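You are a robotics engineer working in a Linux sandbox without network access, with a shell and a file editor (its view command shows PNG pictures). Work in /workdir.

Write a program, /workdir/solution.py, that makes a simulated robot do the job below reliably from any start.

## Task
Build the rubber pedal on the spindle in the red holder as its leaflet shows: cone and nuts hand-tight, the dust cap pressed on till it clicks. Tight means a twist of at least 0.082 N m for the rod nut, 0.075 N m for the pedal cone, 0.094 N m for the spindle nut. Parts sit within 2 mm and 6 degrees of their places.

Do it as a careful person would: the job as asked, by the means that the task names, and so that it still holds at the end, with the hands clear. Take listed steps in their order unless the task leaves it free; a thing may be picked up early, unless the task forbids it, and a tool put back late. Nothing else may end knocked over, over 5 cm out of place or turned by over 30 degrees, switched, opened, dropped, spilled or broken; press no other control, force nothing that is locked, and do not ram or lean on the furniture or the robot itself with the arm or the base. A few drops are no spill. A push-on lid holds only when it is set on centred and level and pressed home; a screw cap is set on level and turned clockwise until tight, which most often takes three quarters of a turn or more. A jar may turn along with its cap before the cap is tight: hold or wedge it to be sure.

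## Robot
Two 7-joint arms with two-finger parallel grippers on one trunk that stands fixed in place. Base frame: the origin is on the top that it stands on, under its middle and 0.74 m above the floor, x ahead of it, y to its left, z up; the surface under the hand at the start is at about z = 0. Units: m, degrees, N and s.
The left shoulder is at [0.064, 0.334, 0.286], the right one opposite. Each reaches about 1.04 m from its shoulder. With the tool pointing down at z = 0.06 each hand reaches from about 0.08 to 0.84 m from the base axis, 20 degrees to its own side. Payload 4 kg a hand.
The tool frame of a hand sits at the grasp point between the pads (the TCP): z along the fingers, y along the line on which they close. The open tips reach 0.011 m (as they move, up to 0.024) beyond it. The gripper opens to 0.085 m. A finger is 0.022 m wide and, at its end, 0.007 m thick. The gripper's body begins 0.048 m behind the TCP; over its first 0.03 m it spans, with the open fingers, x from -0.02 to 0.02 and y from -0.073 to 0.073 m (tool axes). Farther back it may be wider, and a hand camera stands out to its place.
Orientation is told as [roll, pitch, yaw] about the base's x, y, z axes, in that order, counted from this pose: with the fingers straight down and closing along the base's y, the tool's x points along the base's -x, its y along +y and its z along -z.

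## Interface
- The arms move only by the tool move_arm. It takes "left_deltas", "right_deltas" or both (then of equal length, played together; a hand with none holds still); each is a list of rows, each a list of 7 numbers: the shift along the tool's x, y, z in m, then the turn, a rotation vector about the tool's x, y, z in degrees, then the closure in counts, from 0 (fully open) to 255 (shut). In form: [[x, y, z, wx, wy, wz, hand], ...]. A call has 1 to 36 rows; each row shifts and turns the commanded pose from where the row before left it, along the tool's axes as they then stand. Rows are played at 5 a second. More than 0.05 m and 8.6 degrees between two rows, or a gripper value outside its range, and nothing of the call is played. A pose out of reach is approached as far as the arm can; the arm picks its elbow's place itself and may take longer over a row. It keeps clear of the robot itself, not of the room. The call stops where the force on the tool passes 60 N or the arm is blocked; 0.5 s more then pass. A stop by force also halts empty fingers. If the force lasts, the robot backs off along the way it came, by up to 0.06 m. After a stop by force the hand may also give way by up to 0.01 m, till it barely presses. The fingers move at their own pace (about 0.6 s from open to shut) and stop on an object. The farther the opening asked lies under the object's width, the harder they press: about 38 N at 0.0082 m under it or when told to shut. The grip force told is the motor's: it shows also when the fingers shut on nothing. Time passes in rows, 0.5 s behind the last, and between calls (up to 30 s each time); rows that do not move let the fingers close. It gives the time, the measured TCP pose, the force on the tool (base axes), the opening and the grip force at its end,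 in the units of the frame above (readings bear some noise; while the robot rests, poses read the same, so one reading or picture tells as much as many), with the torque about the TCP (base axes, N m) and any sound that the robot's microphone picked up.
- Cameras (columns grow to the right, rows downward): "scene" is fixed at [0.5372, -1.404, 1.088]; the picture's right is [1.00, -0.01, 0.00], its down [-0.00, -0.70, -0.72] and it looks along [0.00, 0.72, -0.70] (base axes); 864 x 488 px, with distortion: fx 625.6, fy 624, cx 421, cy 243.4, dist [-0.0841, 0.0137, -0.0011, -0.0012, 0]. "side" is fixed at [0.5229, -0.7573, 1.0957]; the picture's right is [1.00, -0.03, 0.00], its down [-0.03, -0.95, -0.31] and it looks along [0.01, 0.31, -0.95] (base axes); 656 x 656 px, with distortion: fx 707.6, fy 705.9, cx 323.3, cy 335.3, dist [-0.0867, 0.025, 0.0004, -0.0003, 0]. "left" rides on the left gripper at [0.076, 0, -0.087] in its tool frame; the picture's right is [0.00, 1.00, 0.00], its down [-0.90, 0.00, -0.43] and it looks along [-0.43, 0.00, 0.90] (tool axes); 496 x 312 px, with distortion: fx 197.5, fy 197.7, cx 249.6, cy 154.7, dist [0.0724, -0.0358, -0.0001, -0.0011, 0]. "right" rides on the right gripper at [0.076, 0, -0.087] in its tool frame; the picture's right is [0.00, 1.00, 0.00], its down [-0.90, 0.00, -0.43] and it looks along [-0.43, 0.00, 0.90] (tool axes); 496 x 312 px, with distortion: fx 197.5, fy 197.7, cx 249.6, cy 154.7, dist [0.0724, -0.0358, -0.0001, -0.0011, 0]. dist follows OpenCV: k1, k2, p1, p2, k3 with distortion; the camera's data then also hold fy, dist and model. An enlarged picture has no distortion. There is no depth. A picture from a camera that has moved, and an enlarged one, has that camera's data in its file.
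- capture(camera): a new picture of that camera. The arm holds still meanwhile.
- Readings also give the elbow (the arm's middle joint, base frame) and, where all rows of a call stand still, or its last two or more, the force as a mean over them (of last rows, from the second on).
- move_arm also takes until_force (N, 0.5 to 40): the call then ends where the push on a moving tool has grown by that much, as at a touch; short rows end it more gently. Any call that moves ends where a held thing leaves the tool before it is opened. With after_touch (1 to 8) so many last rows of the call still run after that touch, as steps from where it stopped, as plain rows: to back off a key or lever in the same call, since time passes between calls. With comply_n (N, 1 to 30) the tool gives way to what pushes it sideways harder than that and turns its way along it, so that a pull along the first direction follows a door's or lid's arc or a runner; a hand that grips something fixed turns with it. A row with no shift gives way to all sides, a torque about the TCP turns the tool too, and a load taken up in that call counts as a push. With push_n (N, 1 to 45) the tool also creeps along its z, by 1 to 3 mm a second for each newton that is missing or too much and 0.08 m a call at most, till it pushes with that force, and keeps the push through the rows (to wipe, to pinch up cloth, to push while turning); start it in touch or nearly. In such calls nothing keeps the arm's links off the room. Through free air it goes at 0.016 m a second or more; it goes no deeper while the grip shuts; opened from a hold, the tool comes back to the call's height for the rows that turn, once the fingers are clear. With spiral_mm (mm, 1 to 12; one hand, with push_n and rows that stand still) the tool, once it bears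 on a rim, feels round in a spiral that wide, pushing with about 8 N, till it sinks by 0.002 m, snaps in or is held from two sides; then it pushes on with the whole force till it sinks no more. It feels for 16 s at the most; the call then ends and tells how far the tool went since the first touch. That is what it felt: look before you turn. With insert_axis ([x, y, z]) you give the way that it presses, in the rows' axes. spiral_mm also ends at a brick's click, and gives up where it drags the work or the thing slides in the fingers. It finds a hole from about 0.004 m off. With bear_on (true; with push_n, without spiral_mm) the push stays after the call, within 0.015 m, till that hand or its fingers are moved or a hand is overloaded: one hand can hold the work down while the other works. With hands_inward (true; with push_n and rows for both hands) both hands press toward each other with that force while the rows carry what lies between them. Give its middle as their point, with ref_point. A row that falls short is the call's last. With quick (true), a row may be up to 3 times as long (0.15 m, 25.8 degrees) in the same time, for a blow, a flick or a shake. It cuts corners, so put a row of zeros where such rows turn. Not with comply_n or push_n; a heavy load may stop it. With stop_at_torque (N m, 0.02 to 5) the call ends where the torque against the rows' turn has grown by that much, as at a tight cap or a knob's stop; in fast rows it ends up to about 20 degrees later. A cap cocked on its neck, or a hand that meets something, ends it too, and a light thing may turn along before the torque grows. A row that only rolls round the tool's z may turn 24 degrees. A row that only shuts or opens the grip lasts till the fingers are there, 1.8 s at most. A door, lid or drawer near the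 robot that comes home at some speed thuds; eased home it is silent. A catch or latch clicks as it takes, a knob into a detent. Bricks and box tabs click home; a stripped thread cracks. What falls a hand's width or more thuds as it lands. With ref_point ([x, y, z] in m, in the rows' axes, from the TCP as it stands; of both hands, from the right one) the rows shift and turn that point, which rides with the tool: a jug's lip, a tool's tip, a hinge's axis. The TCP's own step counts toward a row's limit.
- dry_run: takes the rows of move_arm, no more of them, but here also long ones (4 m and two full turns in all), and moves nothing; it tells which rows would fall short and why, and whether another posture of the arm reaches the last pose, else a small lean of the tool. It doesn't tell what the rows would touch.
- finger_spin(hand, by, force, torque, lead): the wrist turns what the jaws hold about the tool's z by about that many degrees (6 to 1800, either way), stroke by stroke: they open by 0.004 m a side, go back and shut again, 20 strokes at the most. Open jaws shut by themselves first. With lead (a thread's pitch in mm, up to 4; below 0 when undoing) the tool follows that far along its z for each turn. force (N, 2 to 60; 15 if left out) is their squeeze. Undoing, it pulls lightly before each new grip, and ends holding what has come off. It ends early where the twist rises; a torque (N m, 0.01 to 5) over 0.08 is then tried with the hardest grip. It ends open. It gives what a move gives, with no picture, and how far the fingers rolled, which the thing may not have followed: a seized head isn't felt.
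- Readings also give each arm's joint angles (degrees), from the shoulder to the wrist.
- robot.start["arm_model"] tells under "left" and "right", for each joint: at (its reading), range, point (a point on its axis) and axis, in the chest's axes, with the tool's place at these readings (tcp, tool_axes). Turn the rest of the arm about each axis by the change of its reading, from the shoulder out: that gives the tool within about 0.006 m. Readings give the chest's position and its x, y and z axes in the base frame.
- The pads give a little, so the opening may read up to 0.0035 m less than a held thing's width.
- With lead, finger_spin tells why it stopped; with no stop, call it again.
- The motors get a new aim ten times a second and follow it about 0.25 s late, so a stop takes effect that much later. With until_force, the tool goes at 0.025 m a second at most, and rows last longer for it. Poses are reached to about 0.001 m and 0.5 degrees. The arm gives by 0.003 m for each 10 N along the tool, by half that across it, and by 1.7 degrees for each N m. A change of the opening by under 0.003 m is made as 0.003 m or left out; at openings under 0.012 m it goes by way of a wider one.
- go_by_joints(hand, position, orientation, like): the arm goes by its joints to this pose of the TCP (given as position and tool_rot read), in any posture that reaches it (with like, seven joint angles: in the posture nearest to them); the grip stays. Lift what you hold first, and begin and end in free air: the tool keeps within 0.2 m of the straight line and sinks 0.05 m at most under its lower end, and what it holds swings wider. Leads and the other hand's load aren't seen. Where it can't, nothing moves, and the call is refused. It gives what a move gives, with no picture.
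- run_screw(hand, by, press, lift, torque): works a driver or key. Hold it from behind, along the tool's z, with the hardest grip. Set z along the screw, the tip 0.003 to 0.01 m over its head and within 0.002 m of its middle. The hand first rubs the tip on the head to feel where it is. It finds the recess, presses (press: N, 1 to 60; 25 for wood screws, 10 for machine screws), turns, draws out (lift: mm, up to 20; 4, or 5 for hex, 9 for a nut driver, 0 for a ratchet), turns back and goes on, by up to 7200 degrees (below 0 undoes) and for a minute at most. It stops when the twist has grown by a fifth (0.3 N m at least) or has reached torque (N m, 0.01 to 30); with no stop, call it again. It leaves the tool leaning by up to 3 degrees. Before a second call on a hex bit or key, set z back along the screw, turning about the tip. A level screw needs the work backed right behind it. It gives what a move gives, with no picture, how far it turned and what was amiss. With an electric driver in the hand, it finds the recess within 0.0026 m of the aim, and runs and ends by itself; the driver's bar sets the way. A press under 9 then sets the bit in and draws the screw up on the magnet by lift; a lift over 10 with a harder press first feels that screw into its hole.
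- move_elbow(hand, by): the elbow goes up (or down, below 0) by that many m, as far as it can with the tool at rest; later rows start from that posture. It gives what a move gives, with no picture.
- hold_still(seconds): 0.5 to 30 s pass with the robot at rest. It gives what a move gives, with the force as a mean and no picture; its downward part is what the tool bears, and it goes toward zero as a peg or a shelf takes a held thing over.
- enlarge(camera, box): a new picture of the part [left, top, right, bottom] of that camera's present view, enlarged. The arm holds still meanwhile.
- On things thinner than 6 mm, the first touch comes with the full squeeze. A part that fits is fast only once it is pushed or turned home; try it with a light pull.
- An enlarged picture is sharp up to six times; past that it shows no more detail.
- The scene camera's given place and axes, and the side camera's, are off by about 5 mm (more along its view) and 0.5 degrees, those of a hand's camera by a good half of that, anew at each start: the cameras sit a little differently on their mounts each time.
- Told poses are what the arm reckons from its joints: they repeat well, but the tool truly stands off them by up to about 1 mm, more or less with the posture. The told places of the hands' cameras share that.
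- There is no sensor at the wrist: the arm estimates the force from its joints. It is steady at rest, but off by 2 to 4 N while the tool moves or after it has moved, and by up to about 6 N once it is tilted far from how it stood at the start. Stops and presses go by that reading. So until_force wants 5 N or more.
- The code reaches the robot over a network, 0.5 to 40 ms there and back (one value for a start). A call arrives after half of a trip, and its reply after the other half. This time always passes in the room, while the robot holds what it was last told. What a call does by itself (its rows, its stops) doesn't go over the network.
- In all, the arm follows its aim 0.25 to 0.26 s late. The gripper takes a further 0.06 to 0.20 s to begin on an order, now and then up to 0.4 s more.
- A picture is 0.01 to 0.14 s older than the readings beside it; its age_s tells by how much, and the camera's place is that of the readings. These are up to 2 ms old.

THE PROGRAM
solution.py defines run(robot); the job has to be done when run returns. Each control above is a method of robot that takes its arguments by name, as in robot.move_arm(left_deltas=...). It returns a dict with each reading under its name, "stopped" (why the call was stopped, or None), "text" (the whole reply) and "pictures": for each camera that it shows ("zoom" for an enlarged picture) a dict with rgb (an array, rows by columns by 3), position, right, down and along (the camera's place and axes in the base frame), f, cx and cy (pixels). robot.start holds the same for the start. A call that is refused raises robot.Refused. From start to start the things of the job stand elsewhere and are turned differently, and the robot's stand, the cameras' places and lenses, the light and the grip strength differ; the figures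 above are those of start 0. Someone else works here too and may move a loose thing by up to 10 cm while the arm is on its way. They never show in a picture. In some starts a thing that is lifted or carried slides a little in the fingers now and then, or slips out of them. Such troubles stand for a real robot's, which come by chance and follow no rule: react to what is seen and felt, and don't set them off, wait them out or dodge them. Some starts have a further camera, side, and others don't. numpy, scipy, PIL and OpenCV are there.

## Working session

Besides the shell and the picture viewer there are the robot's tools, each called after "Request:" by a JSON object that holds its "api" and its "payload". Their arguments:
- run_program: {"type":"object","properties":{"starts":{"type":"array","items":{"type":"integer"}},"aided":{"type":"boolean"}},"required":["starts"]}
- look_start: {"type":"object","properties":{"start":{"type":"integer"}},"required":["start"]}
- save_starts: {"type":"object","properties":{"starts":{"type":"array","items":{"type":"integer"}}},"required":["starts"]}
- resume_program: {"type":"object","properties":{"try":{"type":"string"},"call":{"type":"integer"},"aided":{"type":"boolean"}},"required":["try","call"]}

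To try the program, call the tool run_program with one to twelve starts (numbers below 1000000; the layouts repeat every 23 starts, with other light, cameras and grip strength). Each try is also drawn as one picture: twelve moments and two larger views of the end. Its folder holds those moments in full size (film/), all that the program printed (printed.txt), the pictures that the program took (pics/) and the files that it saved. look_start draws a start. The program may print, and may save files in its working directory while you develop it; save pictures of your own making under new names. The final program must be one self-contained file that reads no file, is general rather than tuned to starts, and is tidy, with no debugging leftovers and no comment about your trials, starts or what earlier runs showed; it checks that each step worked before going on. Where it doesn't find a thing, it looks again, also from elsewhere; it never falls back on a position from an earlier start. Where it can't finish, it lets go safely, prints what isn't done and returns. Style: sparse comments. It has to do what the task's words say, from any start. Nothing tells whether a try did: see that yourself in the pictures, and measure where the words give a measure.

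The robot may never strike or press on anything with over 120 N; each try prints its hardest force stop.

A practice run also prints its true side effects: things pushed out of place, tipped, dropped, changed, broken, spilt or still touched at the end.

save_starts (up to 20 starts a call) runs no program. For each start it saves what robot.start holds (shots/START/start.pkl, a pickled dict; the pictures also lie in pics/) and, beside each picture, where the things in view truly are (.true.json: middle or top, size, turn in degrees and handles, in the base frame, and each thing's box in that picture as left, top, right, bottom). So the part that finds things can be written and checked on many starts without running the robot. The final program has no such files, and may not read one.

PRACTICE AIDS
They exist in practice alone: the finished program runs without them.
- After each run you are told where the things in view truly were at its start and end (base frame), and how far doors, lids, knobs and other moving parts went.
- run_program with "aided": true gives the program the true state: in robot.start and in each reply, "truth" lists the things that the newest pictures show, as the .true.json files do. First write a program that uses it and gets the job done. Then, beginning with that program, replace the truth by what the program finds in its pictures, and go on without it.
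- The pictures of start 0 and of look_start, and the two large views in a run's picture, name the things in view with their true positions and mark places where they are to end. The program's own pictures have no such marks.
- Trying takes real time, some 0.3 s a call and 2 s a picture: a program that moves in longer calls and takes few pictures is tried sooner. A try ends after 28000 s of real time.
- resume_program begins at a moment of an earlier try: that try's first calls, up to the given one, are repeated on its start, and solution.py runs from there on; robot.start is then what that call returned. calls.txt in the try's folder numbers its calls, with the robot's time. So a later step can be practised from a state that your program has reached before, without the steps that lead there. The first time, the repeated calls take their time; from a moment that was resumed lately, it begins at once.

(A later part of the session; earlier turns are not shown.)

```bash
cd /workdir && cat src/d_parts.py src/e_bench.py
```

```text
# The parts. Each has its origin in the middle of its underside.

UPRIGHT = Pose([0, 0, 0])
ROD, SPINDLE_TOP, ROD_TOP = 29., 139.5, 83.
BOLTS = np.array([(x, y, 11.3) for x in (-49., 49.) for y in (-27., 27.)])
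BOLT_HEADS = np.vstack([hexagon(9.85, bolt[2], bolt[:2]) for bolt in BOLTS])
POST = (0, 0, 13, 13, 0, 0, 30)
HOLDER_SHAPES = [(0, 0, 57, 35, 0, 0, 8), POST, (0, 0, 0, 0, 4, 0, SPINDLE_TOP),
                 *((x, y, 0, 0, 5.7, 0, z) for x, y, z in BOLTS),
                 *((x, 0, 6, 19, 0, 0, 37) for x in (-ROD, ROD)),
                 *((x, y, 6, 2.5, 0, 0, 47) for x in (-ROD, ROD) for y in (-16.5, 16.5))]
PLATE = polygon([side * (vec(ROD, 0) + 13.2 * toward(a)[:2]) for side in (1, -1) for a in range(-90, 91, 30)], 3, 2.)


def foot(top, eye):
    """The lower edge of the sides under an anticlockwise top edge, where they face the eye."""
    sight = eye - top[:, :3]
    facing = sight[:, 0] * top[:, 4] - sight[:, 1] * top[:, 3] > 0.2 * np.abs(sight[:, 2])
    return top[facing] * [1, 1, 0, 1, 1, 1]


def uprights(corners, height, eye, n=12):
    """The upright edges of a box that the eye sees."""
    corners = np.array(corners, float)
    along, sight = np.roll(corners, -1, 0) - corners, eye - np.c_[corners, np.full(len(corners), height)]
    along /= np.linalg.norm(along, axis=1, keepdims=True)
    facing = sight[:, 0] * along[:, 1] - sight[:, 1] * along[:, 0] > 0.1 * np.abs(sight[:, 2])
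    seen = corners[facing | np.roll(facing, 1)]
    return np.vstack([np.zeros((0, 6))] + [line([*c, 0], [*c, height], n, 0.05) for c in seen])


def round_outline(height, radius, *inner):
    def outline(eye):
        top = circle(radius, height, n=48)
        steep = np.linalg.norm(eye[:2]) < 0.15 * (eye[2] - height) + radius
        sides = [] if steep or height < 5 else [flanks(eye, radius, 0, height, n=int(height / 2.5))]
        return np.vstack([top, *(circle(r, height, n=28) for r in inner), foot(top, eye), *sides])
    return outline


def lathe(*profile):
    """The outline, from any side, of a turned part. Its section has these corners (radius, height), first up its outside."""
    section = cv2.fillPoly(np.zeros((700, 180), np.uint8), [np.int32(10 * np.array(profile) + 5.5)], 1)
    section = cv2.erode(section, np.ones((3, 3)))
    rims = np.vstack([circle(r, z, n=int(16 + 3 * r)) for r, z in profile if r > 0])
    walls = [(r, low, high) for (r, low), (above, high) in zip(profile, profile[1:]) if r == above and high > low + 2]

    def outline(eye):
        model = np.vstack([rims, *(flanks(eye, r, low, high, n=int(min(high - low, 20))) for r, low, high in walls)])
        sight = eye - model[:, :3]
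        rays = model[:, None, :3] + (sight / np.linalg.norm(sight, axis=1, keepdims=True))[:, None] * np.arange(0.5, 45, 0.6)[:, None]
        return model[~sample(section, 10 * np.dstack([np.hypot(rays[..., 0], rays[..., 1]), rays[..., 2]]) + 5).any(1)]
    return outline


def posed(outline, pose):
    return lambda eye: placed(outline(pose.inverse()(eye)), pose)


def nut_outline(flats, hole, height):
    return lambda eye: np.vstack([hexagon(flats, height), circle(hole, height, n=20), foot(hexagon(flats, height), eye)])


def tip_outline(radius, flat, height, centre=(0, 0)):
    """The chamfered end of the spindle or of a rod."""
    def outline(eye):
        rim = circle(radius, height - radius + flat, centre, 32)
        far = (rim[:, :2] - centre) @ (eye[:2] - centre) < 0.2 * radius * (eye[2] - height)
        return np.vstack([circle(flat, height, centre, 24), rim[far]])
    return outline


def cap_outline(eye):
    shoulder = circle(14.7, 27.3, n=48)
    return np.vstack([circle(13.6, 29.85, n=64), shoulder[shoulder[:, :2] @ eye[:2] > 5 * eye[2]]])


def inner_plate_outline(eye):
    return np.vstack([PLATE, circle(4.65, 3, n=24)])


def outer_plate_outline(eye):
    return np.vstack([PLATE, circle(9.15, 3, n=32), circle(3.3, 3, (-ROD, 0), 16), circle(3.3, 3, (ROD, 0), 16)])


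def block_top_outline(eye):
    return mirrored([(-12, -12.3), (13, -12.3), (13, -8), (6, -8)], 66, 1.2)


def block_outline(eye):
    corners = [(-12, -12.3), (13, -12.3), (13, 12.3), (-12, 12.3)]
    return np.vstack([block_top_outline(eye), circle(3.35, 66, n=24), uprights(corners, 66, eye),
                      foot(polygon(corners, 66, 2.), eye)])


def reflector_outline(eye):
    corners = [(-1.65, -7.25), (1.65, -7.25), (1.65, 7.25), (-1.65, 7.25)]
    top = polygon(corners, 50.3, 0.9)
    return np.vstack([top, uprights(corners, 50.3, eye), foot(top, eye)])


def rods_outline(eye):
    return np.vstack([ROD_END(eye - [x, 0, 0]) + [x, 0, 0, 0, 0, 0] for x in (-ROD, ROD)])


SPINDLE, ROD_END = tip_outline(4, 2.6, SPINDLE_TOP), tip_outline(3, 1.7, ROD_TOP)


class Kind:
    """What the parts of one name have in common.

    face: points on its top, and tone: their tone less the bench's. rest: the height of the underside as the part is
    laid out. period: the turn after which it looks the same, 0 if round. holds: each a heading in its frame, the width
    across it there, and how awkward that is. pinch: the height where the pads bear. depth: how far they reach below that.
    plan: the flat outline by which it is sought from above.
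    """
    tilts, ways, bonus = range(0, 70, 5), [UPRIGHT], 0

    def __init__(self, name, outline, shapes, face, tone, rest, period, holds, pinch, depth, plan=None):
        self.name, self.outline, self.shapes, self.face, self.tone = name, outline, shapes, face[:, :3], tone
        self.rest, self.period, self.holds, self.pinch, self.depth = rest, period, holds, pinch, depth
        self.turns = steps(30 if period == 60 else 6 * bool(period), 6)
        self.height, self.upright = max(shape[6] for shape in shapes), self
        self.plan = outline(400 * UP) if plan is None else plan
        self.radius = np.linalg.norm(self.plan[:, :2], axis=1).max()
        self.hull = np.vstack([circle(r + 1e-3, z, (x + i * a, y + j * b), 8 if r else 1)[:, :3]
                               for x, y, a, b, r, low, high in shapes for z in np.linspace(low, high, 2 + int((high - low) / 12))
                               for i in np.linspace(-1, 1, 1 + int(np.ceil(a / 5))) for j in np.linspace(-1, 1, 1 + int(np.ceil(b / 5)))])

    def pinches(self, way):
        """Each hold with the point where the pads bear, for the part turned that way."""
        return [(self.pinch * UP, *hold) for hold in self.holds]

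    def unrolled(self, pose):
        return pose

    def matches(self, view, frame, half, finest, count=1):
        pixel = np.clip(self.radius / 20, finest, 1.5)
        yaws = np.arange(0, self.period or 1, min(12, 130 * pixel / self.radius))
        return view.matches(self.plan, frame, half, pixel, yaws, count)


def round_kind(name, radius, height, inner, tone, rest, pinch, depth, outline=None):
    return Kind(name, outline or round_outline(height, radius, *inner), [(0, 0, 0, 0, radius, 0, height)],
                circle((radius + inner[-1]) / 2, height), tone, rest, 0, [(a, 2 * radius, 0) for a in range(0, 360, 5)], pinch, depth)


def nut_kind(name, flats, hole, height, tone):
    holds = [(a, flats, 0) if a % 60 == 30 else (a, 1.13 * flats, 30) for a in range(0, 360, 5)]
    return Kind(name, nut_outline(flats, hole, height), [(0, 0, 0, 0, flats / 3 ** 0.5, 0, height)],
                circle((flats / 2 + hole) / 2 + 0.2, height), tone, 0, 60, holds, height / 2 + 1, height / 2 - 1)


class Fallen(Kind):
    """How a part looks on its side, with its middle over the origin and its axis along x.

    ways: the poses that the part itself may have in that frame, one for each end that may be its top.
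    """
    tilts = range(-40, 60, 5)

    def __init__(self, upright, plan, width, thick, tone, period=180, down=0):
        x, y = upright.height / 2, width / 2
        ways = [Pose(thick / 2 * UP - x * toward(end), about_z(end) @ turn([0, 90, 0]) @ about_z(-down)) for end in range(0, 360, period)]
        outline = posed(TURNED[upright], ways[0]) if upright in TURNED else lambda eye: plan
        holds = [(0, width, 10), (180, width, 10), (90, 2 * x, 25), (270, 2 * x, 25)]
        super().__init__(upright.name, outline, [(0, 0, x, y, 0, 0, thick)], oblong(x / 2, y / 2, thick, 3), tone,
                         0, period, holds, thick / 2, 8, plan)
        self.upright, self.ways = upright, ways

    def pinches(self, way):
        return [(way(self.upright.pinch * UP), heading, width, 0) for heading, width, _ in self.holds[:2]] + super().pinches(way)

    def unrolled(self, pose):
        """A turned part looks the same however it has rolled."""
        roll = bearing(pose.R[2, :0:-1]) * (self.upright in TURNED)
        return pose.turned(-roll * pose.R[:, 0], pose(self.pinch * UP))


class Inverted(Kind):
    """How a turned part looks that stands on its top. It fits the upright outline too, so its own fit gets a bonus."""
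    tilts, bonus = (-40, 0, 15, 30, 50, 55, 60), 0.12

    def __init__(self, upright, rings, pinch):
        way, (outer, z), (inner, _) = Pose(upright.height * UP, FLIP), *rings
        super().__init__(upright.name, posed(TURNED[upright], way), upright.shapes, circle((outer + inner) / 2, z), upright.tone,
                         0, 0, upright.holds, pinch, 14, np.vstack([circle(*ring) for ring in rings]))
        self.upright, self.ways = upright, [way]


STEEL, BLACK = (0.35, 0.23, 0.12), (-0.55, 0.2, 0.16)
SEAL = round_kind('dust seal', 12, 4, [6.1, 7], (0.07, 0.85, -0.52), 19, 2, 4.5)
RACE = round_kind('ball race', 10.3, 3.2, [6.5], (0.18, 0.38, -0.19), 19, 2, 4.5)
WASHER = round_kind('brass washer', 8.7, 2, [4.7], (0, 0.47, -0.7), 19, 1, 2.5)
BARREL = round_kind('barrel', 8.3, 66, [5.75], STEEL, 0, 56, 12)
CUP = round_kind('race cup', 12.6, 11, [11.6], (-0.27, 0.68, -0.34), 0, 8, 3.5)
CONE = round_kind('cone', 9.4, 13.5, [4.6], BLACK, 0, 9, 4)
CAP = round_kind('dust cap', 14.7, 32, [0], STEEL, 0, 21, 7, cap_outline)
ROD_NUT = nut_kind('rod nut', 11.7, 3.35, 8, STEEL)
SPINDLE_NUT = nut_kind('spindle nut', 13, 4.75, 6.9, BLACK)
INNER_PLATE = Kind('inner plate', inner_plate_outline,
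                   [(0, 0, ROD, 0, 13.2, 0, 3), (-ROD, 0, 0, 0, 3, 0, ROD_TOP), (ROD, 0, 0, 0, 3, 0, ROD_TOP)],
                   oblong(20, 9, 3, 5), STEEL, 3.7, 180, [(90, 64, 0), (270, 64, 0)], 71, 12)
OUTER_PLATE = Kind('outer plate', outer_plate_outline, [(0, 0, ROD, 0, 13.2, 0, 3)],
                   oblong(20, 11, 3, 5), STEEL, 12, 180, [(0, 26.4, 0), (180, 26.4, 0)], 1.5, 4.5)
BLOCK = Kind('tread block', block_outline, [(0.5, 0, 12.5, 12, 0, 0, 66)],
             oblong(4.7, 9, 66, 3), BLACK, 0, 360, [(0, 24, 0), (180, 24, 0)], 56, 12)
REFLECTOR = Kind('reflector', reflector_outline, [(0, 0, 1.7, 7.3, 0, 0, 50.5)], oblong(0.5, 6, 50.3), (0.24, 0.63, -0.58),
                 5, 180, [(0, 14.7, 0), (180, 14.7, 0), (90, 3.4, 40), (270, 3.4, 40)], 45, 7)
TURNED = {BARREL: lathe((8.3, 0), (8.3, 66), (5.75, 66), (5.75, 0)),
          RACE: lathe((10.3, 0.8), (10.3, 2.4), (6.4, 2.4), (6.4, 0.8)),
          CUP: lathe((8.6, 0), (8.6, 3.1), (12.7, 3.1), (12.7, 10.6), (11.7, 10.6), (11.7, 5.2), (4.5, 5.2), (4.8, 0)),
          CONE: lathe((5.8, 0), (5.8, 3.2), (9.4, 3.2), (9.4, 13.4), (4.6, 13.4), (4.6, 0)),
          CAP: lathe((14.8, 0), (14.8, 26.8), (13.5, 29.6), (0, 29.6), (0, 28), (12.5, 28), (13.3, 0))}
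ORANGE = (0, 0.7, -0.68)
CONE_SIDE = mirrored([(-6.7, -5.8), (-3.5, -5.8), (-3.5, -9.4), (6.7, -9.4)], 9.4)
CUP_SIDE = mirrored([(-5.5, -8.6), (-2.4, -8.6), (-2.4, -12.7), (5.1, -12.7)], 12.7)
FALLEN = [Fallen(BARREL, oblong(33, 6.3, 15), 16.6, 16.6, STEEL), Fallen(CAP, oblong(15, 11.5, 26), 29.4, 29.4, STEEL, 360),
          Fallen(BLOCK, oblong(33, 12.25, 24.5), 24.5, 24.5, BLACK), Fallen(CONE, CONE_SIDE, 18.8, 18.8, BLACK, 360),
          Fallen(REFLECTOR, oblong(25.25, 7.3, 3.4), 14.7, 3.4, ORANGE),
          Fallen(REFLECTOR, oblong(25.25, 1.7, 14.6), 3.4, 14.6, ORANGE, down=90),
          Fallen(CUP, CUP_SIDE, 25.2, 25.2, CUP.tone, 360)]
UPSET = FALLEN + [Inverted(CONE, [(9.4, 10.3), (4.6, 10.3)], 8), Inverted(CUP, [(12.7, 7.9), (8.6, 7.9)], 6),
                  Inverted(CAP, [(14.7, 32), (13.3, 32)], 18)]
KIT = {SEAL: 1, RACE: 2, INNER_PLATE: 1, BARREL: 1, BLOCK: 2, REFLECTOR: 2, OUTER_PLATE: 1, ROD_NUT: 2, CUP: 1, CONE: 1,
       WASHER: 1, SPINDLE_NUT: 1, CAP: 1}
PEG = [(0, 0, 21.5, 24, 0, -19, -9), (0, 0, 0, 0, 6.5, -9, -0.5), (0, 0, 0, 0, 4, -0.5, 5)]
SUPPORTS = {SEAL: PEG, RACE: PEG, WASHER: PEG, REFLECTOR: [(0, 0, 25, 18.5, 0, -5, 17)],
            OUTER_PLATE: [(x, 0, 4, 22, 0, -12, -0.5) for x in (-15.7, 15.7)]}


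class Part:
    def __init__(self, kind):
        self.kind, self.pose, self.way, self.seat, self.home = kind, None, None, None, None
        self.lost, self.stray, self.fitted = True, False, False

    def lay(self, kind, pose, way=None):
        """Notes how the part lies loose. Its stand, if it is on one, stays there once the part is taken."""
        self.kind, self.pose, self.way, self.lost = kind, pose, way, False
        if self.on_stand() and not self.stray:
            self.home = pose

    def on_stand(self):
        return self.kind in SUPPORTS and abs(self.pose.p[2] - self.kind.rest) < 2.5 and self.pose.lean < 3

    def lose(self):
        self.lost, self.stray, self.fitted = True, True, False

    @property
    def top(self):
        return self.pose([0, 0, self.kind.height])

    def support(self):
        return solids(self.home, *SUPPORTS[self.kind.upright]) if self.home else []

    def solids(self):
        return [] if self.lost else solids(self.pose, *self.kind.shapes)


def search(view, outline, starts, shifts, blur):
    """The best of the poses under any of the shifts, and how well it lies on the picture's edges."""
    found = []
    for start in starts:
        model = placed(outline(start.inverse()(view.camera.p)), start)
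        scores = view.agreement(model + np.pad(shifts, ((0, 0), (0, 3)))[:, None], blur)
        found.append((start.moved(shifts[scores.argmax()]), float(scores.max())))
    return max(found, key=lambda f: f[1])


def spot(view, outline, start, half, spread, turns=(0,)):
    """Finds a thing that stands within half of where it is expected; returns its pose and the share of it on edges."""
    pixel = np.linalg.norm(view.camera.p - start.p) / view.f
    step = max(2 * pixel, half / 16)
    starts = [Pose(start.p, start.R @ about_z(angle)) for angle in turns]
    pose, _ = search(view, outline, starts, lattice(steps(half, step), steps(half, step), [0]), 0.7 * step / pixel)
    return fit_pose([view], outline, pose, spread, reaches=(4, 3, 2.5, 2))


class Bench:
    """Knows what stands where, and takes the hand round it."""

    def __init__(self, robot):
        self.robot, self.hand = robot, Hand(robot, 'right')
        self.camera = Camera(self.hand)
        self.parts = [Part(kind) for kind, count in KIT.items() for _ in range(count)]
        self.scenery = {}
        self.holder = self.held = self.grip = None

    def obstacles(self, without=()):
        rows = [row for group in [*self.scenery.values(), *(part.support() for part in self.parts)] for row in group]
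        return rows + [row for part in self.parts if part is not self.held and part not in without for row in part.solids()]

    def hidden(self, points, eye, without=()):
        """Which of the points lie behind something as seen from the eye."""
        sight = (eye - points) / np.linalg.norm(eye - points, axis=1, keepdims=True)
        rays = points[:, None] + sight[:, None] * np.arange(2, min(260, np.linalg.norm(eye - points[0])), 2.5)[:, None]
        rows = np.array(self.obstacles(without))
        rows = rows[distances(rays.mean(0), rows).min(1) < np.linalg.norm(np.ptp(points, axis=0)) + 3]
        return (distances(rays.reshape(-1, 3), rows) < 0).any(0).reshape(len(points), -1).any(1)

    def visible(self, outline, pose, without):
        """The outline of a thing near pose, less what other things hide of it."""
        def trimmed(eye):
            model = outline(eye)
            shown = ~self.hidden(pose(model[:, :3]), pose(eye), without)
            return model[shown] if shown.sum() > 11 else model
        return trimmed

    def space(self):
        load = self.grip(self.held.kind.hull) if self.held else np.zeros((0, 3))
        return Space(self.hand, self.obstacles(), self.hand.gap, load)

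    def travel(self, goal):
        way = self.space().way(self.hand.pose, goal)
        if not way:
            raise Trouble('there is no free way for the hand')
        self.hand.move(*way, step=22 if self.held else 40)
        self.hand.raise_elbow()

    def rise(self, level=160.):
        """Draws the hand straight up until it is clear of the pedal."""
        tool = self.space().raised(self.hand.pose, level)
        self.hand.shift((tool.p[2] - self.hand.pose.p[2]) * UP, 8)

    def set_gap(self, gap):
        """Opens or shuts the empty hand, higher up if the fingers would meet something on their way."""
        hand, rows = self.hand, self.obstacles()
        if min(Space(hand, rows, between).clearance(hand.pose) for between in np.linspace(hand.gap, gap, 5)) < 8:
            self.rise(175.)
        hand.grip(gap)

    def untwist(self):
        """Working close in can flip the shoulder over, which leaves its joints near their limits."""
        if abs(self.hand.joints[0]) > 100:
            self.travel(Pose(self.hand.shoulder + [315, 0, 110], attitude([0, 0, 0])))
            self.hand.unflip()

    def overlook(self, point, distance, heading=None, aside=(0, 0, 0), without=()):
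        """Brings the camera as nearly over the point as the reach and the room allow; tells whether it could."""
        space, ahead = self.space(), bearing(point - self.hand.shoulder)
        heading = ahead if heading is None else ahead + wrap(heading - ahead)
        options = sorted(itertools.product((0, 40, 80, 130, 200), (0, 45, -45), (0, 40, 80, 130), (0, 15, 30, 45), steps(150, 30)),
                         key=lambda o: o[0] + abs(o[1]) / 9 + o[2] + o[3] + abs(ahead + o[4] - heading) / 3)
        for back, way, higher, tilt, side in options:
            eye = point + aside + (distance + higher) * UP - back * toward(ahead + way)
            tool = self.camera.tool_for(eye, [ahead + side, tilt, 0])
            if self.hand.reaches(tool, 6) and self.sees(tool, point) and min(space.clearance(tool), space.lowest(tool) - 50) > 19:
                if not self.hidden(point[None] + 5 * UP, eye, without)[0]:
                    self.travel(tool)
                    return True
        return False

    def sees(self, tool, points, border=0.12):
        u, v = (self.camera.pixel(tool, points) / self.camera.lens['rgb'].shape[1::-1]).T
        return np.all((np.abs(u - 0.5) < 0.47 - border) & (border < v) & (v < 0.64 - border))

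    def park_left_hand(self):
        left = Hand(self.robot, 'left')
        out = toward(bearing(left.pose.p - left.shoulder))
        left.play(left.rows(left.shoulder * [1, 1, 0] + 200 * out + 500 * UP, left.angles, 40))

    def find_holder(self):
        """Looks over the bench for a red thing with the holder's four bolts."""
        for ahead, out in ((-10, 500), (20, 450), (-40, 450), (0, 620)):
            eye = self.hand.shoulder * [1, 1, 0] + out * toward(ahead) + 480 * UP
            self.hand.move(self.camera.tool_for(eye, [ahead, 15 + (out > 600) * 25, 0]))
            self.hand.raise_elbow()
            below = Pose(eye * [1, 1, 0] + 90 * toward(ahead))
            image, mask, places = self.camera.look(self.hand.pose([0, 0, 300]), 1000).top_down(below, (400, 400), 2.)
            r, g, b = image.transpose(2, 0, 1)
            red = cv2.morphologyEx(np.uint8(mask & (r > 1.5 * g) & (g < 1.35 * b) & (r > 40)), cv2.MORPH_CLOSE, np.ones((5, 5)))
            count, labels = cv2.connectedComponents(red)
            middles = [places[labels == k].mean(0) for k in range(1, count) if 900 < (labels == k).sum() < 3500]
            found = [self.camera.look(m, 90).matches(BOLT_HEADS, Pose(m), (25, 25), 0.8, steps(90, 2))[0] for m in middles]
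            pose, score = max(found, key=lambda f: f[1], default=(None, 0))
            if score > 0.6:
                outward = pose.R[:, 1] @ (pose.p - self.hand.shoulder) > 0
                self.holder = Pose(pose.p, pose.R @ about_z(0 if outward else 180))
                self.scenery['holder'] = solids(self.holder, *HOLDER_SHAPES)
                return
        raise Trouble('the red holder was not found')

    def calibrate(self):
        """Finds how the camera sits on the hand, and where the holder is, from views all round the holder."""
        sightings, mounts, ahead = [], [], bearing(self.holder.p - self.hand.shoulder)
        for side, tilt, out, z in ((-110, 0, 30, 265), (-100, 30, 0, 300), (-50, 0, 60, 265), (-10, 30, -40, 300),
                                   (0, 0, 0, 290), (50, 0, 50, 265), (70, 25, 0, 320), (100, 0, 30, 290)):
            tool = self.camera.tool_for(self.holder.p + out * toward(ahead + side) + z * UP, [ahead + side, tilt, 0])
            if not self.hand.reaches(tool) or self.space().clearance(tool) < 12:
                continue
            self.travel(tool)
            view = self.camera.look(self.holder(BOLTS), 14)
            mounts.append(self.hand.pose.inverse() @ view.told)
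            pose, _ = view.matches(BOLT_HEADS, self.holder, (14, 14), 0.5, steps(3, 1.5))[0]
            pose, share = fit_pose([view], lambda eye: BOLT_HEADS, pose, [2, 2, 4, 2, 2, 2], BOLTS.mean(0))
            if share < 0.6:
                continue
            sightings += [(view, bolt, view.project(pose(bolt))) for bolt in BOLTS]
            foot = Pose(pose.p, self.holder.R)
            view = self.camera.look(foot(SPINDLE_TOP * UP), 11)
            pose, share = spot(view, SPINDLE, foot, 4, [1, 1, 1, 0, 0, 0])
            if share > 0.5:
                sightings.append((view, SPINDLE_TOP * UP, view.project(pose(SPINDLE_TOP * UP))))
        if len(sightings) < 16:
            raise Trouble('the holder was not seen well enough')

        def unknowns(x):
            return Pose(x[:3], turn(x[3:6])), Pose(self.holder.p + x[6:9], about_z(self.holder.yaw + x[9]))

        def misses(x):
            correction, holder = unknowns(x)
            out = []
            for view, point, pixel in sightings:
                view.camera = view.told @ correction
                out.append((view.project(holder(point)) - pixel) / view.f * np.linalg.norm(holder(point) - view.camera.p))
            return np.r_[np.ravel(out) / 0.25, x / [3, 3, 3, 0.4, 0.4, 0.4, 10, 10, 0.3, 3]]

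        self.camera.told = Pose(np.mean([m.p for m in mounts], 0), Rotation.from_matrix([m.R for m in mounts]).mean().as_matrix())
        self.camera.correction, self.holder = unknowns(least_squares(misses, np.zeros(10), loss='soft_l1').x)
        self.scenery['holder'] = solids(self.holder, *HOLDER_SHAPES)
```

```bash
cd /workdir && cat src/a_motion.py src/c_space.py; cat exp/dev.py exp/e17.py
```

```text
"""Builds the rubber pedal on the spindle in the red holder, in the order of its leaflet.

Lengths are in mm and angles in degrees. The right hand does the work and finds everything with its own camera.
A hand's attitude is (heading, tilt, roll): the heading points to the camera's side, the tilt leans the fingers that way.
"""
import contextlib
import itertools

import cv2
import numpy as np
from scipy.optimize import least_squares
from scipy.spatial.transform import Rotation

UP = np.array([0., 0., 1.])
FLIP = np.diag([1., -1., -1.])
UPPER_ARM, FOREARM, WRIST_TO_TCP = 420.8, 314.3, 309.5


class Trouble(Exception):
    """A step went wrong in a way that another try may mend."""


def vec(*values):
    return np.array(values, float)


def lattice(*axes):
    return np.array(list(itertools.product(*axes)), float)


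def steps(half, step):
    return np.arange(-int(half / step), int(half / step) + 1) * step


def wrap(angle, period=360.):
    return (angle + period / 2) % period - period / 2


def turn(rotvec):
    return Rotation.from_rotvec(rotvec, degrees=True).as_matrix()


def about_z(angle):
    return turn([0, 0, angle])


def toward(angle):
    return about_z(angle)[:, 0]


def bearing(v):
    return np.degrees(np.arctan2(v[1], v[0]))


def angle_of(R):
    return np.degrees(Rotation.from_matrix(R).magnitude())


def attitude(angles):
    return Rotation.from_euler('ZYX', np.asarray(angles, float) * [1, -1, 1], degrees=True).as_matrix() @ FLIP


def angles_of(R):
    return Rotation.from_matrix(R @ FLIP).as_euler('ZYX', degrees=True) * [1, -1, 1]


def tip_reach(gap):
    """How far the fingertips stand beyond the TCP at this opening."""
    return np.sqrt(57.5 ** 2 - (gap / 2 - 5.65) ** 2) - 33


def closure(gap):
    return int(round(np.interp(gap, [0, 11.2, 25.3, 52, 85.3], [252, 220, 180, 100, 0])))


class Pose:
    def __init__(self, p, R=np.eye(3)):
        self.p, self.R = np.array(p, float), R

    def __call__(self, points):
        return np.asarray(points, float) @ self.R.T + self.p

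    def __matmul__(self, other):
        return Pose(self(other.p), self.R @ other.R)

    def inverse(self):
        return Pose(-self.R.T @ self.p, self.R.T)

    def moved(self, shift):
        return Pose(self.p + shift, self.R)

    def turned(self, rotvec, centre):
        return Pose(centre + turn(rotvec) @ (self.p - centre), turn(rotvec) @ self.R)

    @property
    def yaw(self):
        return bearing(self.R[:, 0])

    @property
    def lean(self):
        return np.degrees(np.arccos(np.clip(self.R[2, 2], -1, 1)))


class Hand:
    def __init__(self, robot, side):
        self.robot, self.side, self.count, self.heard = robot, side, 0, ''
        self.shoulder = 1000 * (vec(*robot.start['chest position']) + robot.start['arm_model'][side]['point'][1])
        self.read(robot.start)
        self.sync()

    def read(self, reply):
        def get(name):
            return np.array(reply[f'{self.side}_{name}'], float)
        R = Rotation.from_euler('xyz', get('tool_rot'), degrees=True).as_matrix() @ np.diag([-1., 1., -1.])
        self.pose = Pose(1000 * get('position'), R)
        self.joints, self.force, self.elbow = get('joint angles'), get('ft_force'), 1000 * get('elbow')
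        self.gap = 1000 * float(get('finger_gap'))
        self.heard += str(reply.get('heard') or '')
        return reply

    def sync(self):
        """Takes the measured pose for the commanded one."""
        self.aim, self.angles = self.pose.p.copy(), angles_of(self.pose.R)
        q = self.joints
        near = bearing(self.aim - self.shoulder) + q[6] + q[4] * np.cos(np.radians(q[5]))
        self.angles[0] = near + wrap(self.angles[0] - near)

    def unwound(self, pose):
        angles = angles_of(pose.R)
        ahead = bearing(pose.p - self.shoulder)
        angles[0] = ahead + wrap(angles[0] - ahead)
        return angles

    def posture(self, pose):
        """Wrist distance, wrist bend, wrist roll and elbow place with the elbow up."""
        z = pose.R[:, 2]
        wrist = pose.p - WRIST_TO_TCP * z
        span = np.linalg.norm(wrist - self.shoulder)
        out = (wrist - self.shoulder) / span
        side = np.cross(UP, out)
        along = min((span ** 2 + UPPER_ARM ** 2 - FOREARM ** 2) / (2 * span), UPPER_ARM)
        elbow = self.shoulder + along * out + np.sqrt(UPPER_ARM ** 2 - along ** 2) * np.cross(out, side) / np.linalg.norm(side)
        forearm = (wrist - elbow) / np.linalg.norm(wrist - elbow)
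        hinge = np.cross(forearm, z)
        bend = np.degrees(np.arctan2(np.linalg.norm(hinge), forearm @ z))
        roll = np.degrees(np.arctan2(np.cross(hinge, pose.R[:, 1]) @ z, -hinge @ pose.R[:, 1]))
        return span, bend, roll, elbow

    def reaches(self, pose, spare=0.):
        span, bend, roll, _ = self.posture(pose)
        backward = pose.R[2, 0] < 0 and pose.R[:, 2] @ toward(bearing(pose.p - self.shoulder)) > 0.45
        return 265 + spare < span < 729 - spare and 12 + spare / 2 < bend < 112 and abs(roll) < 168 - spare / 2 and not backward

    def rows(self, p, angles, step):
        shift, swing = p - self.aim, angles - self.angles
        n = int(max(1, np.ceil(np.linalg.norm(shift) / step), np.ceil(np.linalg.norm(swing) / 7.5)))
        rows, R = [], attitude(self.angles)
        for i in range(1, n + 1):
            after = attitude(self.angles + swing * i / n)
            spin = Rotation.from_matrix(R.T @ after).as_rotvec(degrees=True)
            rows.append([*(R.T @ shift / n / 1000).tolist(), *spin.tolist(), self.count])
            R = after
        self.aim, self.angles = np.array(p, float), np.array(angles, float)
        return rows

    def rest(self, n):
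        return [[0, 0, 0, 0, 0, 0, self.count]] * n

    def play(self, rows, **options):
        """Plays the rows; returns why they were stopped, if they were."""
        for i in range(0, len(rows), 36):
            reply = self.read(self.robot.move_arm(**{f'{self.side}_deltas': rows[i:i + 36]}, **options))
            if reply['stopped']:
                self.sync()
                return reply['stopped']
        return None

    def off_aim(self):
        return np.linalg.norm(self.pose.p - self.aim) > 2.5 or angle_of(self.pose.R.T @ attitude(self.angles)) > 0.9

    def move(self, *poses, step=35.):
        """Goes through the poses in free air."""
        for _ in range(3):
            stopped = self.play([row for pose in poses for row in self.rows(pose.p, self.unwound(pose), step) + self.rest(1)])
            if stopped:
                raise Trouble(f'a move was stopped: {stopped}')
            if not self.off_aim():
                return
            self.sync()
            self.raise_elbow(5)
            poses = poses[-1:]
        raise Trouble('a pose is out of reach')

    def settle(self, goal, point=(0, 0, 0), slack=np.diag([0.45, 0.45, 1.2]), tries=5):
        """Brings a point of the tool to its goal. The arm ignores tiny steps, so each one goes by way of a small hop."""
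        for attempt in range(tries):
            miss, swing = goal(point) - self.pose(point), wrap(angles_of(goal.R) - angles_of(self.pose.R))
            if np.linalg.norm(np.linalg.solve(slack, miss)) < 1 and np.abs(swing).max() < 0.8:
                return
            gain = 1 / (1 + attempt / 3)
            p, angles = self.aim + gain * (goal.p - self.pose.p), self.angles + gain * swing
            if self.play(self.rows(p + 3 * UP, angles, 20) + self.rest(1) + self.rows(p, angles, 1.5) + self.rest(1)):
                raise Trouble('the hand met something')

    def shift(self, by, step=10., **options):
        return self.play(self.rows(self.aim + by, self.angles, step) + self.rest(not options), **options)

    def wait(self):
        self.read(self.robot.hold_still(seconds=0.5))

    def raise_elbow(self, sag=25.):
        if self.posture(self.pose)[3][2] - self.elbow[2] > sag:
            self.read(self.robot.move_elbow(hand=self.side, by=0.3))

    def unflip(self):
        """Takes the arm by its joints, from its present pose to the same one with the shoulder facing ahead."""
        orientation = Rotation.from_matrix(self.pose.R @ np.diag([-1., 1., -1.])).as_euler('xyz', degrees=True)
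        self.read(self.robot.go_by_joints(hand=self.side, position=(self.pose.p / 1000).tolist(),
                                          orientation=orientation.tolist(), like=[0, 0, 0, 90, 0, 90, 0]))
        self.sync()

    def grip(self, gap):
        self.count = closure(gap) if gap > 0 else 255
        self.play(self.rest(1))


# Room for the hand. The hand is a cloud of points, the things round it are rounded boxes.
# Thin pins could pass between the points, so their ends are also held against the hand's shell.

def box_points(xs, ys, zs, spacing):
    axes = [np.linspace(a, b, int(np.ceil(abs(b - a) / spacing)) + 1) for a, b in (xs, ys, zs)]
    grid = np.stack(np.meshgrid(*axes, indexing='ij'), -1)
    shell = np.ones(grid.shape[:3], bool)
    shell[1:-1, 1:-1, 1:-1] = False
    return grid[shell]


BODY = np.vstack([box_points((-20, 20), (-24, 24), (-60, -60), 6),
                  box_points((68, 102), (-13, 13), (-115, -82), 12),
                  box_points((42, 82), (-50, 50), (-170, -126), 20),
                  box_points((-58, -34), (-18, 18), (-125, -84), 13),
                  *(circle(r, z, n=16)[:, :3] for r, z in ((36, -76), (39, -95), (40, -120), (46, -150), (46, -190),
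                                                          (46, -240), (55, -290)))])


SHELL = [(0, 0, 0, 0, 38, -135, -76), (0, 0, 0, 0, 46, -290, -135), (85, 0, 17, 13, 0, -115, -82),
         (62, 0, 20, 50, 0, -170, -126), (-46, 0, 12, 18, 0, -125, -84), (0, 0, 12, 63, 0, -92, -60)]


def finger_points(gap):
    tip, points = tip_reach(gap), []
    for back in (0, 3, 7, 12, 17, 22, 27, 32, 37, 43, 50, 57):
        wide = np.interp(back, [20, 22, 37, 43], [11, 13.5, 13.5, 19.5])
        outer = np.interp(back, [15, 17, 37, 46], [7.5, 14, 14, 31])
        points.append(box_points((-wide, wide), (gap / 2, gap / 2 + outer), (tip - back, tip - back), 5.6 + back / 10))
    for z in (-92, -76, -59, -42):
        outer = np.interp(z, [-76, tip - 48], [np.interp(gap, [0, 85], [63, 74]), gap / 2 + 31])
        points.append(box_points((-12, 12), (outer - 24, outer), (z, z), 24))
    points = np.vstack(points)
    return np.vstack([points, points * [1, -1, 1]])


def solids(pose, *shapes):
    """Rows for Space. A shape is (x, y, half length, half width, rounding, low, high) in the frame of pose."""
    return [[*pose([x, y, (low + high) / 2]), *pose.R.ravel(), a, b, (high - low) / 2, r] for x, y, a, b, r, low, high in shapes]


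def distances(points, rows):
    """From each solid to each point, below zero inside."""
    local = np.abs((points - rows[:, None, :3]) @ rows[:, 3:12].reshape(-1, 3, 3)) - rows[:, None, 12:15]
    side = np.hypot(*np.maximum(local[..., :2], 0).transpose(2, 0, 1)) + np.minimum(local[..., :2].max(2), 0) - rows[:, 15:]
    end = local[..., 2]
    return np.hypot(np.maximum(side, 0), np.maximum(end, 0)) + np.minimum(np.maximum(side, end), 0)


class Space:
    """Tells where the hand, at some opening and perhaps with a load, is clear of the solids and the bench."""

    def __init__(self, hand, rows, gap, load=np.zeros((0, 3))):
        self.hand, self.rows, self.cloud = hand, np.reshape(rows, (-1, 16)), np.vstack([finger_points(gap), BODY, load])
        self.extent = np.linalg.norm(self.rows[:, 12:15], axis=1) + self.rows[:, 15]
        pins = self.rows[self.rows[:, [12, 13, 15]].max(1) <= 4]
        self.pin_ends, self.shell = pins[:, :3] + (pins[:, 14:15] - 4) * UP, np.array(solids(Pose([0, 0, 0]), *SHELL))

    def clearance(self, tool, enough=25.):
        points = tool(self.cloud)
        outside = np.maximum(points.min(0) - self.rows[:, :3], self.rows[:, :3] - points.max(0))
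        near = self.rows[np.linalg.norm(np.maximum(outside, 0), axis=1) < self.extent + enough]
        forearm = np.linspace(tool([0, 0, -WRIST_TO_TCP]), self.hand.posture(tool)[3], 4)
        return min(distances(points, near).min(initial=enough), distances(forearm, self.rows).min() - 55, tool(BODY)[:, 2].min(),
                   distances(tool.inverse()(self.pin_ends), self.shell).min() - 4)

    def lowest(self, tool):
        return tool(self.cloud)[:, 2].min()

    def between(self, a, b):
        first, last = self.hand.unwound(a), self.hand.unwound(b)
        n = int(np.ceil((np.linalg.norm(b.p - a.p) + 2 * np.linalg.norm(last - first)) / 12)) + 1
        return [Pose(a.p + (b.p - a.p) * s, attitude(first + (last - first) * s)) for s in np.linspace(0, 1, n + 1)[1:]]

    def passable(self, path, want):
        """Whether the way is in reach and keeps its distance, which near its ends may be as small as it is there."""
        ends = [(end, min(self.clearance(end), self.lowest(end)) - 1) for end in (path[0], path[-1])]
        poses = [pose for a, b in zip(path, path[1:]) for pose in self.between(a, b)]
        spare = min(0, *(728 - self.hand.posture(end)[0] for end, _ in ends))
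        within = [self.hand.reaches(pose, spare) for pose in [path[0], *poses]]
        if not within[-1] or within != sorted(within):
            return False
        for pose in poses[3::4] + poses:
            need = min(want, *(room + 0.15 * np.linalg.norm((pose.p - end.p)[:2]) for end, room in ends))
            if min(self.clearance(pose), self.lowest(pose)) < need:
                return False
        return True

    def raised(self, pose, level, angles=None):
        """The pose with its lowest point lifted to level, drawn in toward the shoulder as far as the reach asks."""
        pose = Pose(pose.p, pose.R if angles is None else attitude(angles))
        pose = pose.moved(UP * max(0., level - self.lowest(pose)))
        inward = -toward(bearing(pose([0, 0, -WRIST_TO_TCP]) - self.hand.shoulder))
        for _ in range(80):
            if self.hand.posture(pose)[0] < 725:
                break
            pose = pose.moved(4 * inward)
        return pose

    def way(self, start, goal, floor=105.):
        """The poses of a free way, which crosses the bench no lower than floor; none if there is no such way."""
        apart = goal.p - start.p
        for want, erect, back in ((18, False, 0), (18, True, 0), (9, False, 0), (9, True, 0), (9, True, 45)):
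            if min(self.lowest(start), self.lowest(goal)) > floor or np.linalg.norm(apart[:2]) < 25:
                if self.passable([start, goal], want):
                    return [goal]
            for sideways, level in itertools.product((0, -90, 90, -180, 180), (floor, 165, 215, 290)):
                first, last = (self.hand.unwound(end) * [1, not erect, 1] for end in (start, goal))
                out, into = (end.moved(-back * end.R[:, 2] if back else 25 * UP * erect) for end in (start, goal))
                a, b = self.raised(out if back else start, level, first), self.raised(into if back else goal, level, last)
                middle = Pose((a.p + b.p) / 2 + sideways * toward(bearing(apart) + 90), attitude((first + last) / 2))
                path = [a, self.raised(middle, level), b]
                path = [start, out, *path, into, goal] if erect else [start, *path, goal]
                if self.passable(path, want):
                    return path[1:]
        return []


import pickle, time, sys, os
np.set_printoptions(suppress=True,precision=2,linewidth=200)
PANOS=True; VIEWS=[]; SHOWN=[]; LABEL=['']; CALLS=[0]; ROBOT=[None]
def _recorded(f):
    def g(self,*a,**k):
        v=f(self,*a,**k); v.label=LABEL[0]; v.gap=self.hand.gap; v.q=self.hand.joints
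        VIEWS.append(dict(jpg=cv2.imencode('.jpg',v.rgb,[1,97,cv2.IMWRITE_JPEG_SAMPLING_FACTOR,cv2.IMWRITE_JPEG_SAMPLING_FACTOR_444])[1],f=v.f,cx=v.centre[0],cy=v.centre[1],position=v.told.p/1000,right=v.told.R[:,0],down=v.told.R[:,1],along=v.told.R[:,2],label=v.label,gap=v.gap,q=v.q,p=self.hand.pose.p,R=self.hand.pose.R,cp=self.correction.p,cR=self.correction.R))
        v.n=len(VIEWS)-1; VIEWS[-1]['truth']=getattr(self.hand.robot,'seen',None) if 'seen' in self.hand.robot.__dict__ else None; VIEWS[-1]['call']=CALLS[0]
        return v
    return g
Camera.look=_recorded(Camera.look); Camera.panorama=_recorded(Camera.panorama)
LOG=open('log.txt','w')
def log(*a,show=None,loud=False,scene=None,step=None):
    if step: world(step); save(step,step.done); LABEL[0]=f'{a[1]} {a[2]}'
    t=' '.join(f'{x:.2f}' if isinstance(x,(float,np.floating)) else str(x) for x in a)
    if show:
        v,o,p=show; VIEWS[v.n]['label']+=' '+str(a[0]); VIEWS[v.n]['pose']=(p.p,p.R); t+=f' #{v.n}'
        VIEWS[v.n]['model']=v.project(placed(o(p.inverse()(v.camera.p)),p)[:,:3])
    LOG.write(f'[{CALLS[0]}] {t}\n'); LOG.flush()
    if loud and 'induced' not in t: print(t)
    if scene: world(scene,f'{scene.done}_{CALLS[0]}')
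def dump(**k):
    pickle.dump(VIEWS,open('views.pkl','wb')); pickle.dump(k,open('extra.pkl','wb'))
class Counted:
    def __init__(s,r): s.r=r; s.start=r.start; s.Refused=r.Refused; s.truth={}; s.last=None; ROBOT[0]=s
    def __getattr__(s,n):
        f=getattr(s.r,n)
        def g(**k):
            CALLS[0]+=1; o=f(**k); s.last=o if 'time_s' in o else s.last
            if o.get('heard'): log('HEARD',o['heard'])
            if o.get('stopped') and n!='finger_spin' and 'push on the tool' not in o['stopped']: log('STOPPED',n,o['stopped'])
            if 'truth' in o and n=='enlarge':
                for t in o['truth']: s.truth.setdefault(t['name'],[]).append((CALLS[0],t['centre'],t['yaw'],t['tilt']))
                if VIEWS is not None: s.seen=o['truth']
            return o
        return g
KINDS={k.name:k for k in list(globals().values()) if isinstance(k,Kind)}; KINDS.update({f'fallen{i}':k for i,k in enumerate(UPSET)})
def pk(p): return None if p is None else (p.p,p.R)
def save(job,name):
    pickle.dump(dict(calls=CALLS[0],corr=pk(job.camera.correction),holder=pk(job.holder),scenery=job.scenery,told=pk(job.camera.told),parts=[(f'fallen{UPSET.index(p.kind)}' if p.kind in UPSET else p.kind.name,pk(p.pose),p.fitted,dict(way=pk(p.way),home=pk(p.home),stray=p.stray,lost=p.lost)) for p in job.parts],green=job.green,
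      held=job.parts.index(job.held) if job.held else None,grip=pk(job.grip),width=getattr(job,'width',0),aim=job.hand.aim,angles=job.hand.angles,count=job.hand.count,
      start={k:v for k,v in job.robot.start.items()}),open(f'state_{name}.pkl','wb'))
    log('SAVED',name,'call',CALLS[0])
def restore(cls,robot,path):
    s=pickle.load(open('/workdir/runs/'+path,'rb')); now=robot.start; robot.start=s['start']; job=cls(robot); CALLS[0]=s['calls']
    job.hand.read(now if 'right_position' in now else robot.hold_still(seconds=0.5)); job.hand.aim,job.hand.angles,job.hand.count=s['aim'],s['angles'],s['count']
    job.camera.correction=Pose(*s['corr']); job.holder=Pose(*s['holder']); job.scenery=s['scenery']; job.width=s['width']
    job.green=s['green']
    job.parts=[]
    if 'told' in s: job.camera.told=Pose(*s['told'])
    for n,p,f,sup in s['parts']:
        q=Part(KINDS[n]); q.lay(q.kind,Pose(*p)); q.fitted=f; q.seat=q.pose if f else None; job.parts.append(q)
        if isinstance(sup,dict): q.way,q.home=(sup[k] and Pose(*sup[k]) for k in ('way','home')); q.stray,q.lost=sup['stray'],sup['lost']
    if not isinstance(sup,dict):
        s0=pickle.load(open('/workdir/runs/'+path.split('/')[0]+'/state_0.pkl','rb'))
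        for q,(n,p,f,sup) in zip(job.parts,s0['parts']): q.home=Pose(*p) if KINDS[n] in SUPPORTS else None
    vp='/workdir/runs/'+path.split('/')[0]+'/views.pkl'
    if PANOS and os.path.exists(vp):
        for d in pickle.load(open(vp,'rb')):
            if d['label']=='pano' and d['f']==620: job.first_views.append(View({**d,'rgb':cv2.imdecode(d['jpg'],1)},job.camera.correction))
    job.done=sum(q.fitted for q in job.parts)
    if s['held'] is not None: job.held=job.parts[s['held']]; job.grip=Pose(*s['grip'])
    return job
TRUE={'dust seal':SEAL,'pedal ball race':RACE,'inner plate':INNER_PLATE,'pedal barrel':BARREL,'tread block':BLOCK,'pedal reflector':REFLECTOR,'outer plate':OUTER_PLATE,'race cup':CUP,'brass washer':WASHER,'rod nut':ROD_NUT,'pedal cone':CONE,'spindle nut':SPINDLE_NUT}
def from_truth(job):
    for t in job.robot.start['truth']:
        k=TRUE.get(t['name'])
        if k: job.parts.append(Part(k,Pose([1000*t['centre'][0],1000*t['centre'][1],k.rest],about_z(t['yaw']))))
def snap(job,name,cam='scene',half=110,z=80):
    c=job.robot.start['pictures'][cam]; d=np.c_[c['right'],c['down'],c['along']].T@(job.holder.p+[0,0,z]-1000*np.array(c['position']))
    u=d[:2]/d[2]*c['f']+[c['cx'],c['cy']]; h=half/d[2]*c['f']
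    o=job.robot.enlarge(camera=cam,box=[float(x) for x in (u[0]-h,u[1]-h,u[0]+h,u[1]+h)])
    cv2.imwrite(f'snap_{name}.png',o['pictures']['zoom']['rgb'][...,::-1])
    for t in o.get('truth',[]):
        q=job.holder.inverse()(1000*np.array(t['centre']))
        if np.linalg.norm(q[:2])<50 and (q[2]>100 or "all" in name): log('  true',t['name'],q.round(1),t['foot_top_z'],'yaw',wrap(t['yaw']-job.holder.yaw),'tilt',t['tilt'])
def brief(o): return ' | '.join(l for l in o['text'].splitlines() if not l.startswith(('left_','chest','right_joint','right_elbow','right_pos','right_tool','right_ft','truth')))
TRUE['pedal dust cap']=CAP
def true_offset(job,pose):
    k=job.held.kind; mid=pose([0,0,k.height/2 if k is not INNER_PLATE else 39.3])
    c=[t for t in job.robot.__dict__.get('seen',[]) if TRUE.get(t['name']) is k]
    if not c: return None
    t=min(c,key=lambda t:np.linalg.norm(1000*np.array(t['centre'])-mid))
    return f"{job.hand.pose.R.T@(1000*np.array(t['centre'])-mid)} tilt {t['tilt']} dyaw {wrap(t['yaw']-pose.yaw,k.period or 1):.1f}"
WORLD={}
def world(job,name=None):
    if 'truth' not in job.robot.start: return
    c=job.robot.start['pictures']['scene']; d=np.c_[c['right'],c['down'],c['along']].T@(vec(640,-380,0)-1000*np.array(c['position']))
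    u=d[:2]/d[2]*c['f']+[c['cx'],c['cy']]; h=430/d[2]*c['f']
    o=job.robot.r.enlarge(camera='scene',box=[float(x) for x in np.clip((u[0]-h,u[1]-h*.7,u[0]+h,u[1]+h*.6),0,list(c['rgb'].shape[1::-1])*2)]); CALLS[0]+=1
    if name: cv2.imwrite(f'snap_{name}.png',o['pictures']['zoom']['rgb'][...,::-1])
    if not WORLD:
        for t in job.robot.start['truth']: WORLD.setdefault(t['name'],[]).append(1000*np.array(t['centre']))
    for t in o.get('truth',[]):
        p=1000*np.array(t['centre']); old=WORLD.setdefault(t['name'],[])
        if min([np.linalg.norm(p-q) for q in old],default=9)>2:
            old.append(p); log('  WORLD',t['name'],p.round(1),'holder',job.holder.inverse()(p).round(1),'yaw',t['yaw'],'tilt',t['tilt'])
def yaw_of(job,part):
    c=job.robot.start['pictures']['scene']; d=np.c_[c['right'],c['down'],c['along']].T@(part.pose.p-1000*np.array(c['position']))
    u=d[:2]/d[2]*c['f']+[c['cx'],c['cy']]; h=60/d[2]*c['f']
    T=job.robot.enlarge(camera='scene',box=[float(x) for x in (u[0]-h,u[1]-h,u[0]+h,u[1]+h)])['truth']
    T=[t for t in T if TRUE.get(t['name']) is part.kind and np.linalg.norm(1000*np.array(t['centre'])[:2]-part.pose.p[:2])<10]
    return (T[0]['yaw'],T[0]['centre'][2]) if T else None
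def run(robot):
    import traceback
    robot=Counted(robot); job=Builder(robot); hand=job.hand
    tz=lambda:float(robot.last['right_wrist_torque'][2])
    def stroke(deg,**o):
        a=hand.angles; n=int(deg/2.5)
        return hand.play([r for i in range(1,n+1) for r in hand.rows(hand.aim,a-[2.5*i,0,0],1)]+hand.rest(0 if o else 3),**o)
    def measured(part,width,deg,**o):
        hand.grip(0); t0=tz(); a=angles_of(hand.pose.R)[0]; s=stroke(deg,**o); t1=tz(); g=hand.gap; b=angles_of(hand.pose.R)[0]; hand.wait(); t2=tz()
        hand.grip(width+8); t3=tz(); c=angles_of(hand.pose.R)[0]
        log('T',part.kind.name,o,'stop' if s else '',f'turned {wrap(a-b):.1f} spring {wrap(b-c):.1f} gap {g:.1f} tz {t0:.3f} {t1:.3f} {t2:.3f} {t3:.3f} held {t1-t3:.3f}',yaw_of(job,part))
    def screw_down(part):
        width=job.straddle(part); a=hand.angles.copy()
        for th in (0.03,0.06,0.09,0.12):
            b=hand.angles[0]; s=stroke(30,stop_at_torque=th); log('open roll',th,bool(s),round(b-hand.angles[0],1),tz()); hand.play(hand.rows(hand.aim,a,1)+hand.rest(1))
        hand.read(robot.finger_spin(hand='right',by=360,lead=1.,torque=0.05)); hand.sync(); job.rise(); job.locate(part)
        width=job.straddle(part)
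        measured(part,width,15); measured(part,width,15)
        for th in (0.06,0.09,0.12): measured(part,width,20,stop_at_torque=th)
        job.rise(); job.locate(part); job.run_down(part); job.locate(part); width=job.straddle(part); log('seated',yaw_of(job,part))
        for k in range(11): measured(part,width,15)
        job.rise(); job.locate(part); width=job.straddle(part); measured(part,width,90); log('grasp',robot.last['right_grasp_force']); job.rise()
    job.screw_down=screw_down
    def washer():
        part=next(p for p in job.parts if p.kind is WASHER); seat=job.holder.moved(128*UP); LABEL[0]='washer'
        job.fetch(part,seat); job.set_aside(WASHER,UPRIGHT,job.grip); part.pose.p[2]=job.holder.p[2]; part.stray=True
        for push,under,opening in ((0,2,11),(2,10,11),(2,2,11),(-8,10,11),(-8,2,11),(0,2,6),(4,2,6),(-15,3,6),(2,4,6),(2,2,11)):
            above=job.sight(part)
            if not above: part.lose(); job.find_again(part); above=job.sight(part)
            grip,width,way,job.ready=job.plan_grip(part,seat); job.width=width
            job.set_gap(width+opening); job.travel(job.hover(part,grip,width)); job.confirm(part,above); tool=part.pose@grip.inverse()
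            hand.settle(job.hover(part,grip,width),tries=3); job.descend(tool); hand.shift(-5*UP,0.5,until_force=6); z0=hand.pose.p[2]; f0=hand.force[2]
            if push>0: hand.shift(-push*UP,1)
            z1,f1=hand.pose.p[2],hand.force[2]
            if push<0: hand.count=closure(width-under); c=closure(width+opening); hand.play([[0]*6+[c]]*5+hand.rest(6),push_n=-push); hand.sync()
            else: hand.grip(width-under)
            g,z2,f2,sq=hand.gap,hand.pose.p[2],hand.force[2],robot.last['right_grasp_force']
            ok=job.holding() and not hand.shift((30+max(push,0))*UP,3) and job.holding() and not hand.shift(vec(40,40,0),22) and not hand.shift(vec(-40,-40,0),22) and job.holding()
            log('W',push,under,opening,'ok' if ok else 'FAIL',f'gap {g:.1f} {hand.gap:.1f} sq {sq} z {z0-tool.p[2]:.1f} {z1-tool.p[2]:.1f} {z2-tool.p[2]:.1f} f {f0:.1f} {f1:.1f} {f2:.1f}',angles_of(hand.pose.R))
            if ok: hand.shift(-33*UP,1.5,until_force=6)
            hand.grip(width+8); job.rise()
    try:
        LABEL[0]='pano'; job.prepare(); save(job,0)
        try: washer()
        except Trouble as e: log('TROUBLE',e); job.recover()
        every=job.steps; job.steps=lambda:[s for s in every() if s[0] is not REFLECTOR][:-1]
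        job.build(); print('ALL DONE')
    except Exception as e: log('CRASH',traceback.format_exc()); print('CRASH',repr(e)[:100])
    finally: dump(truth=robot.truth,holder=pk(job.holder))
```

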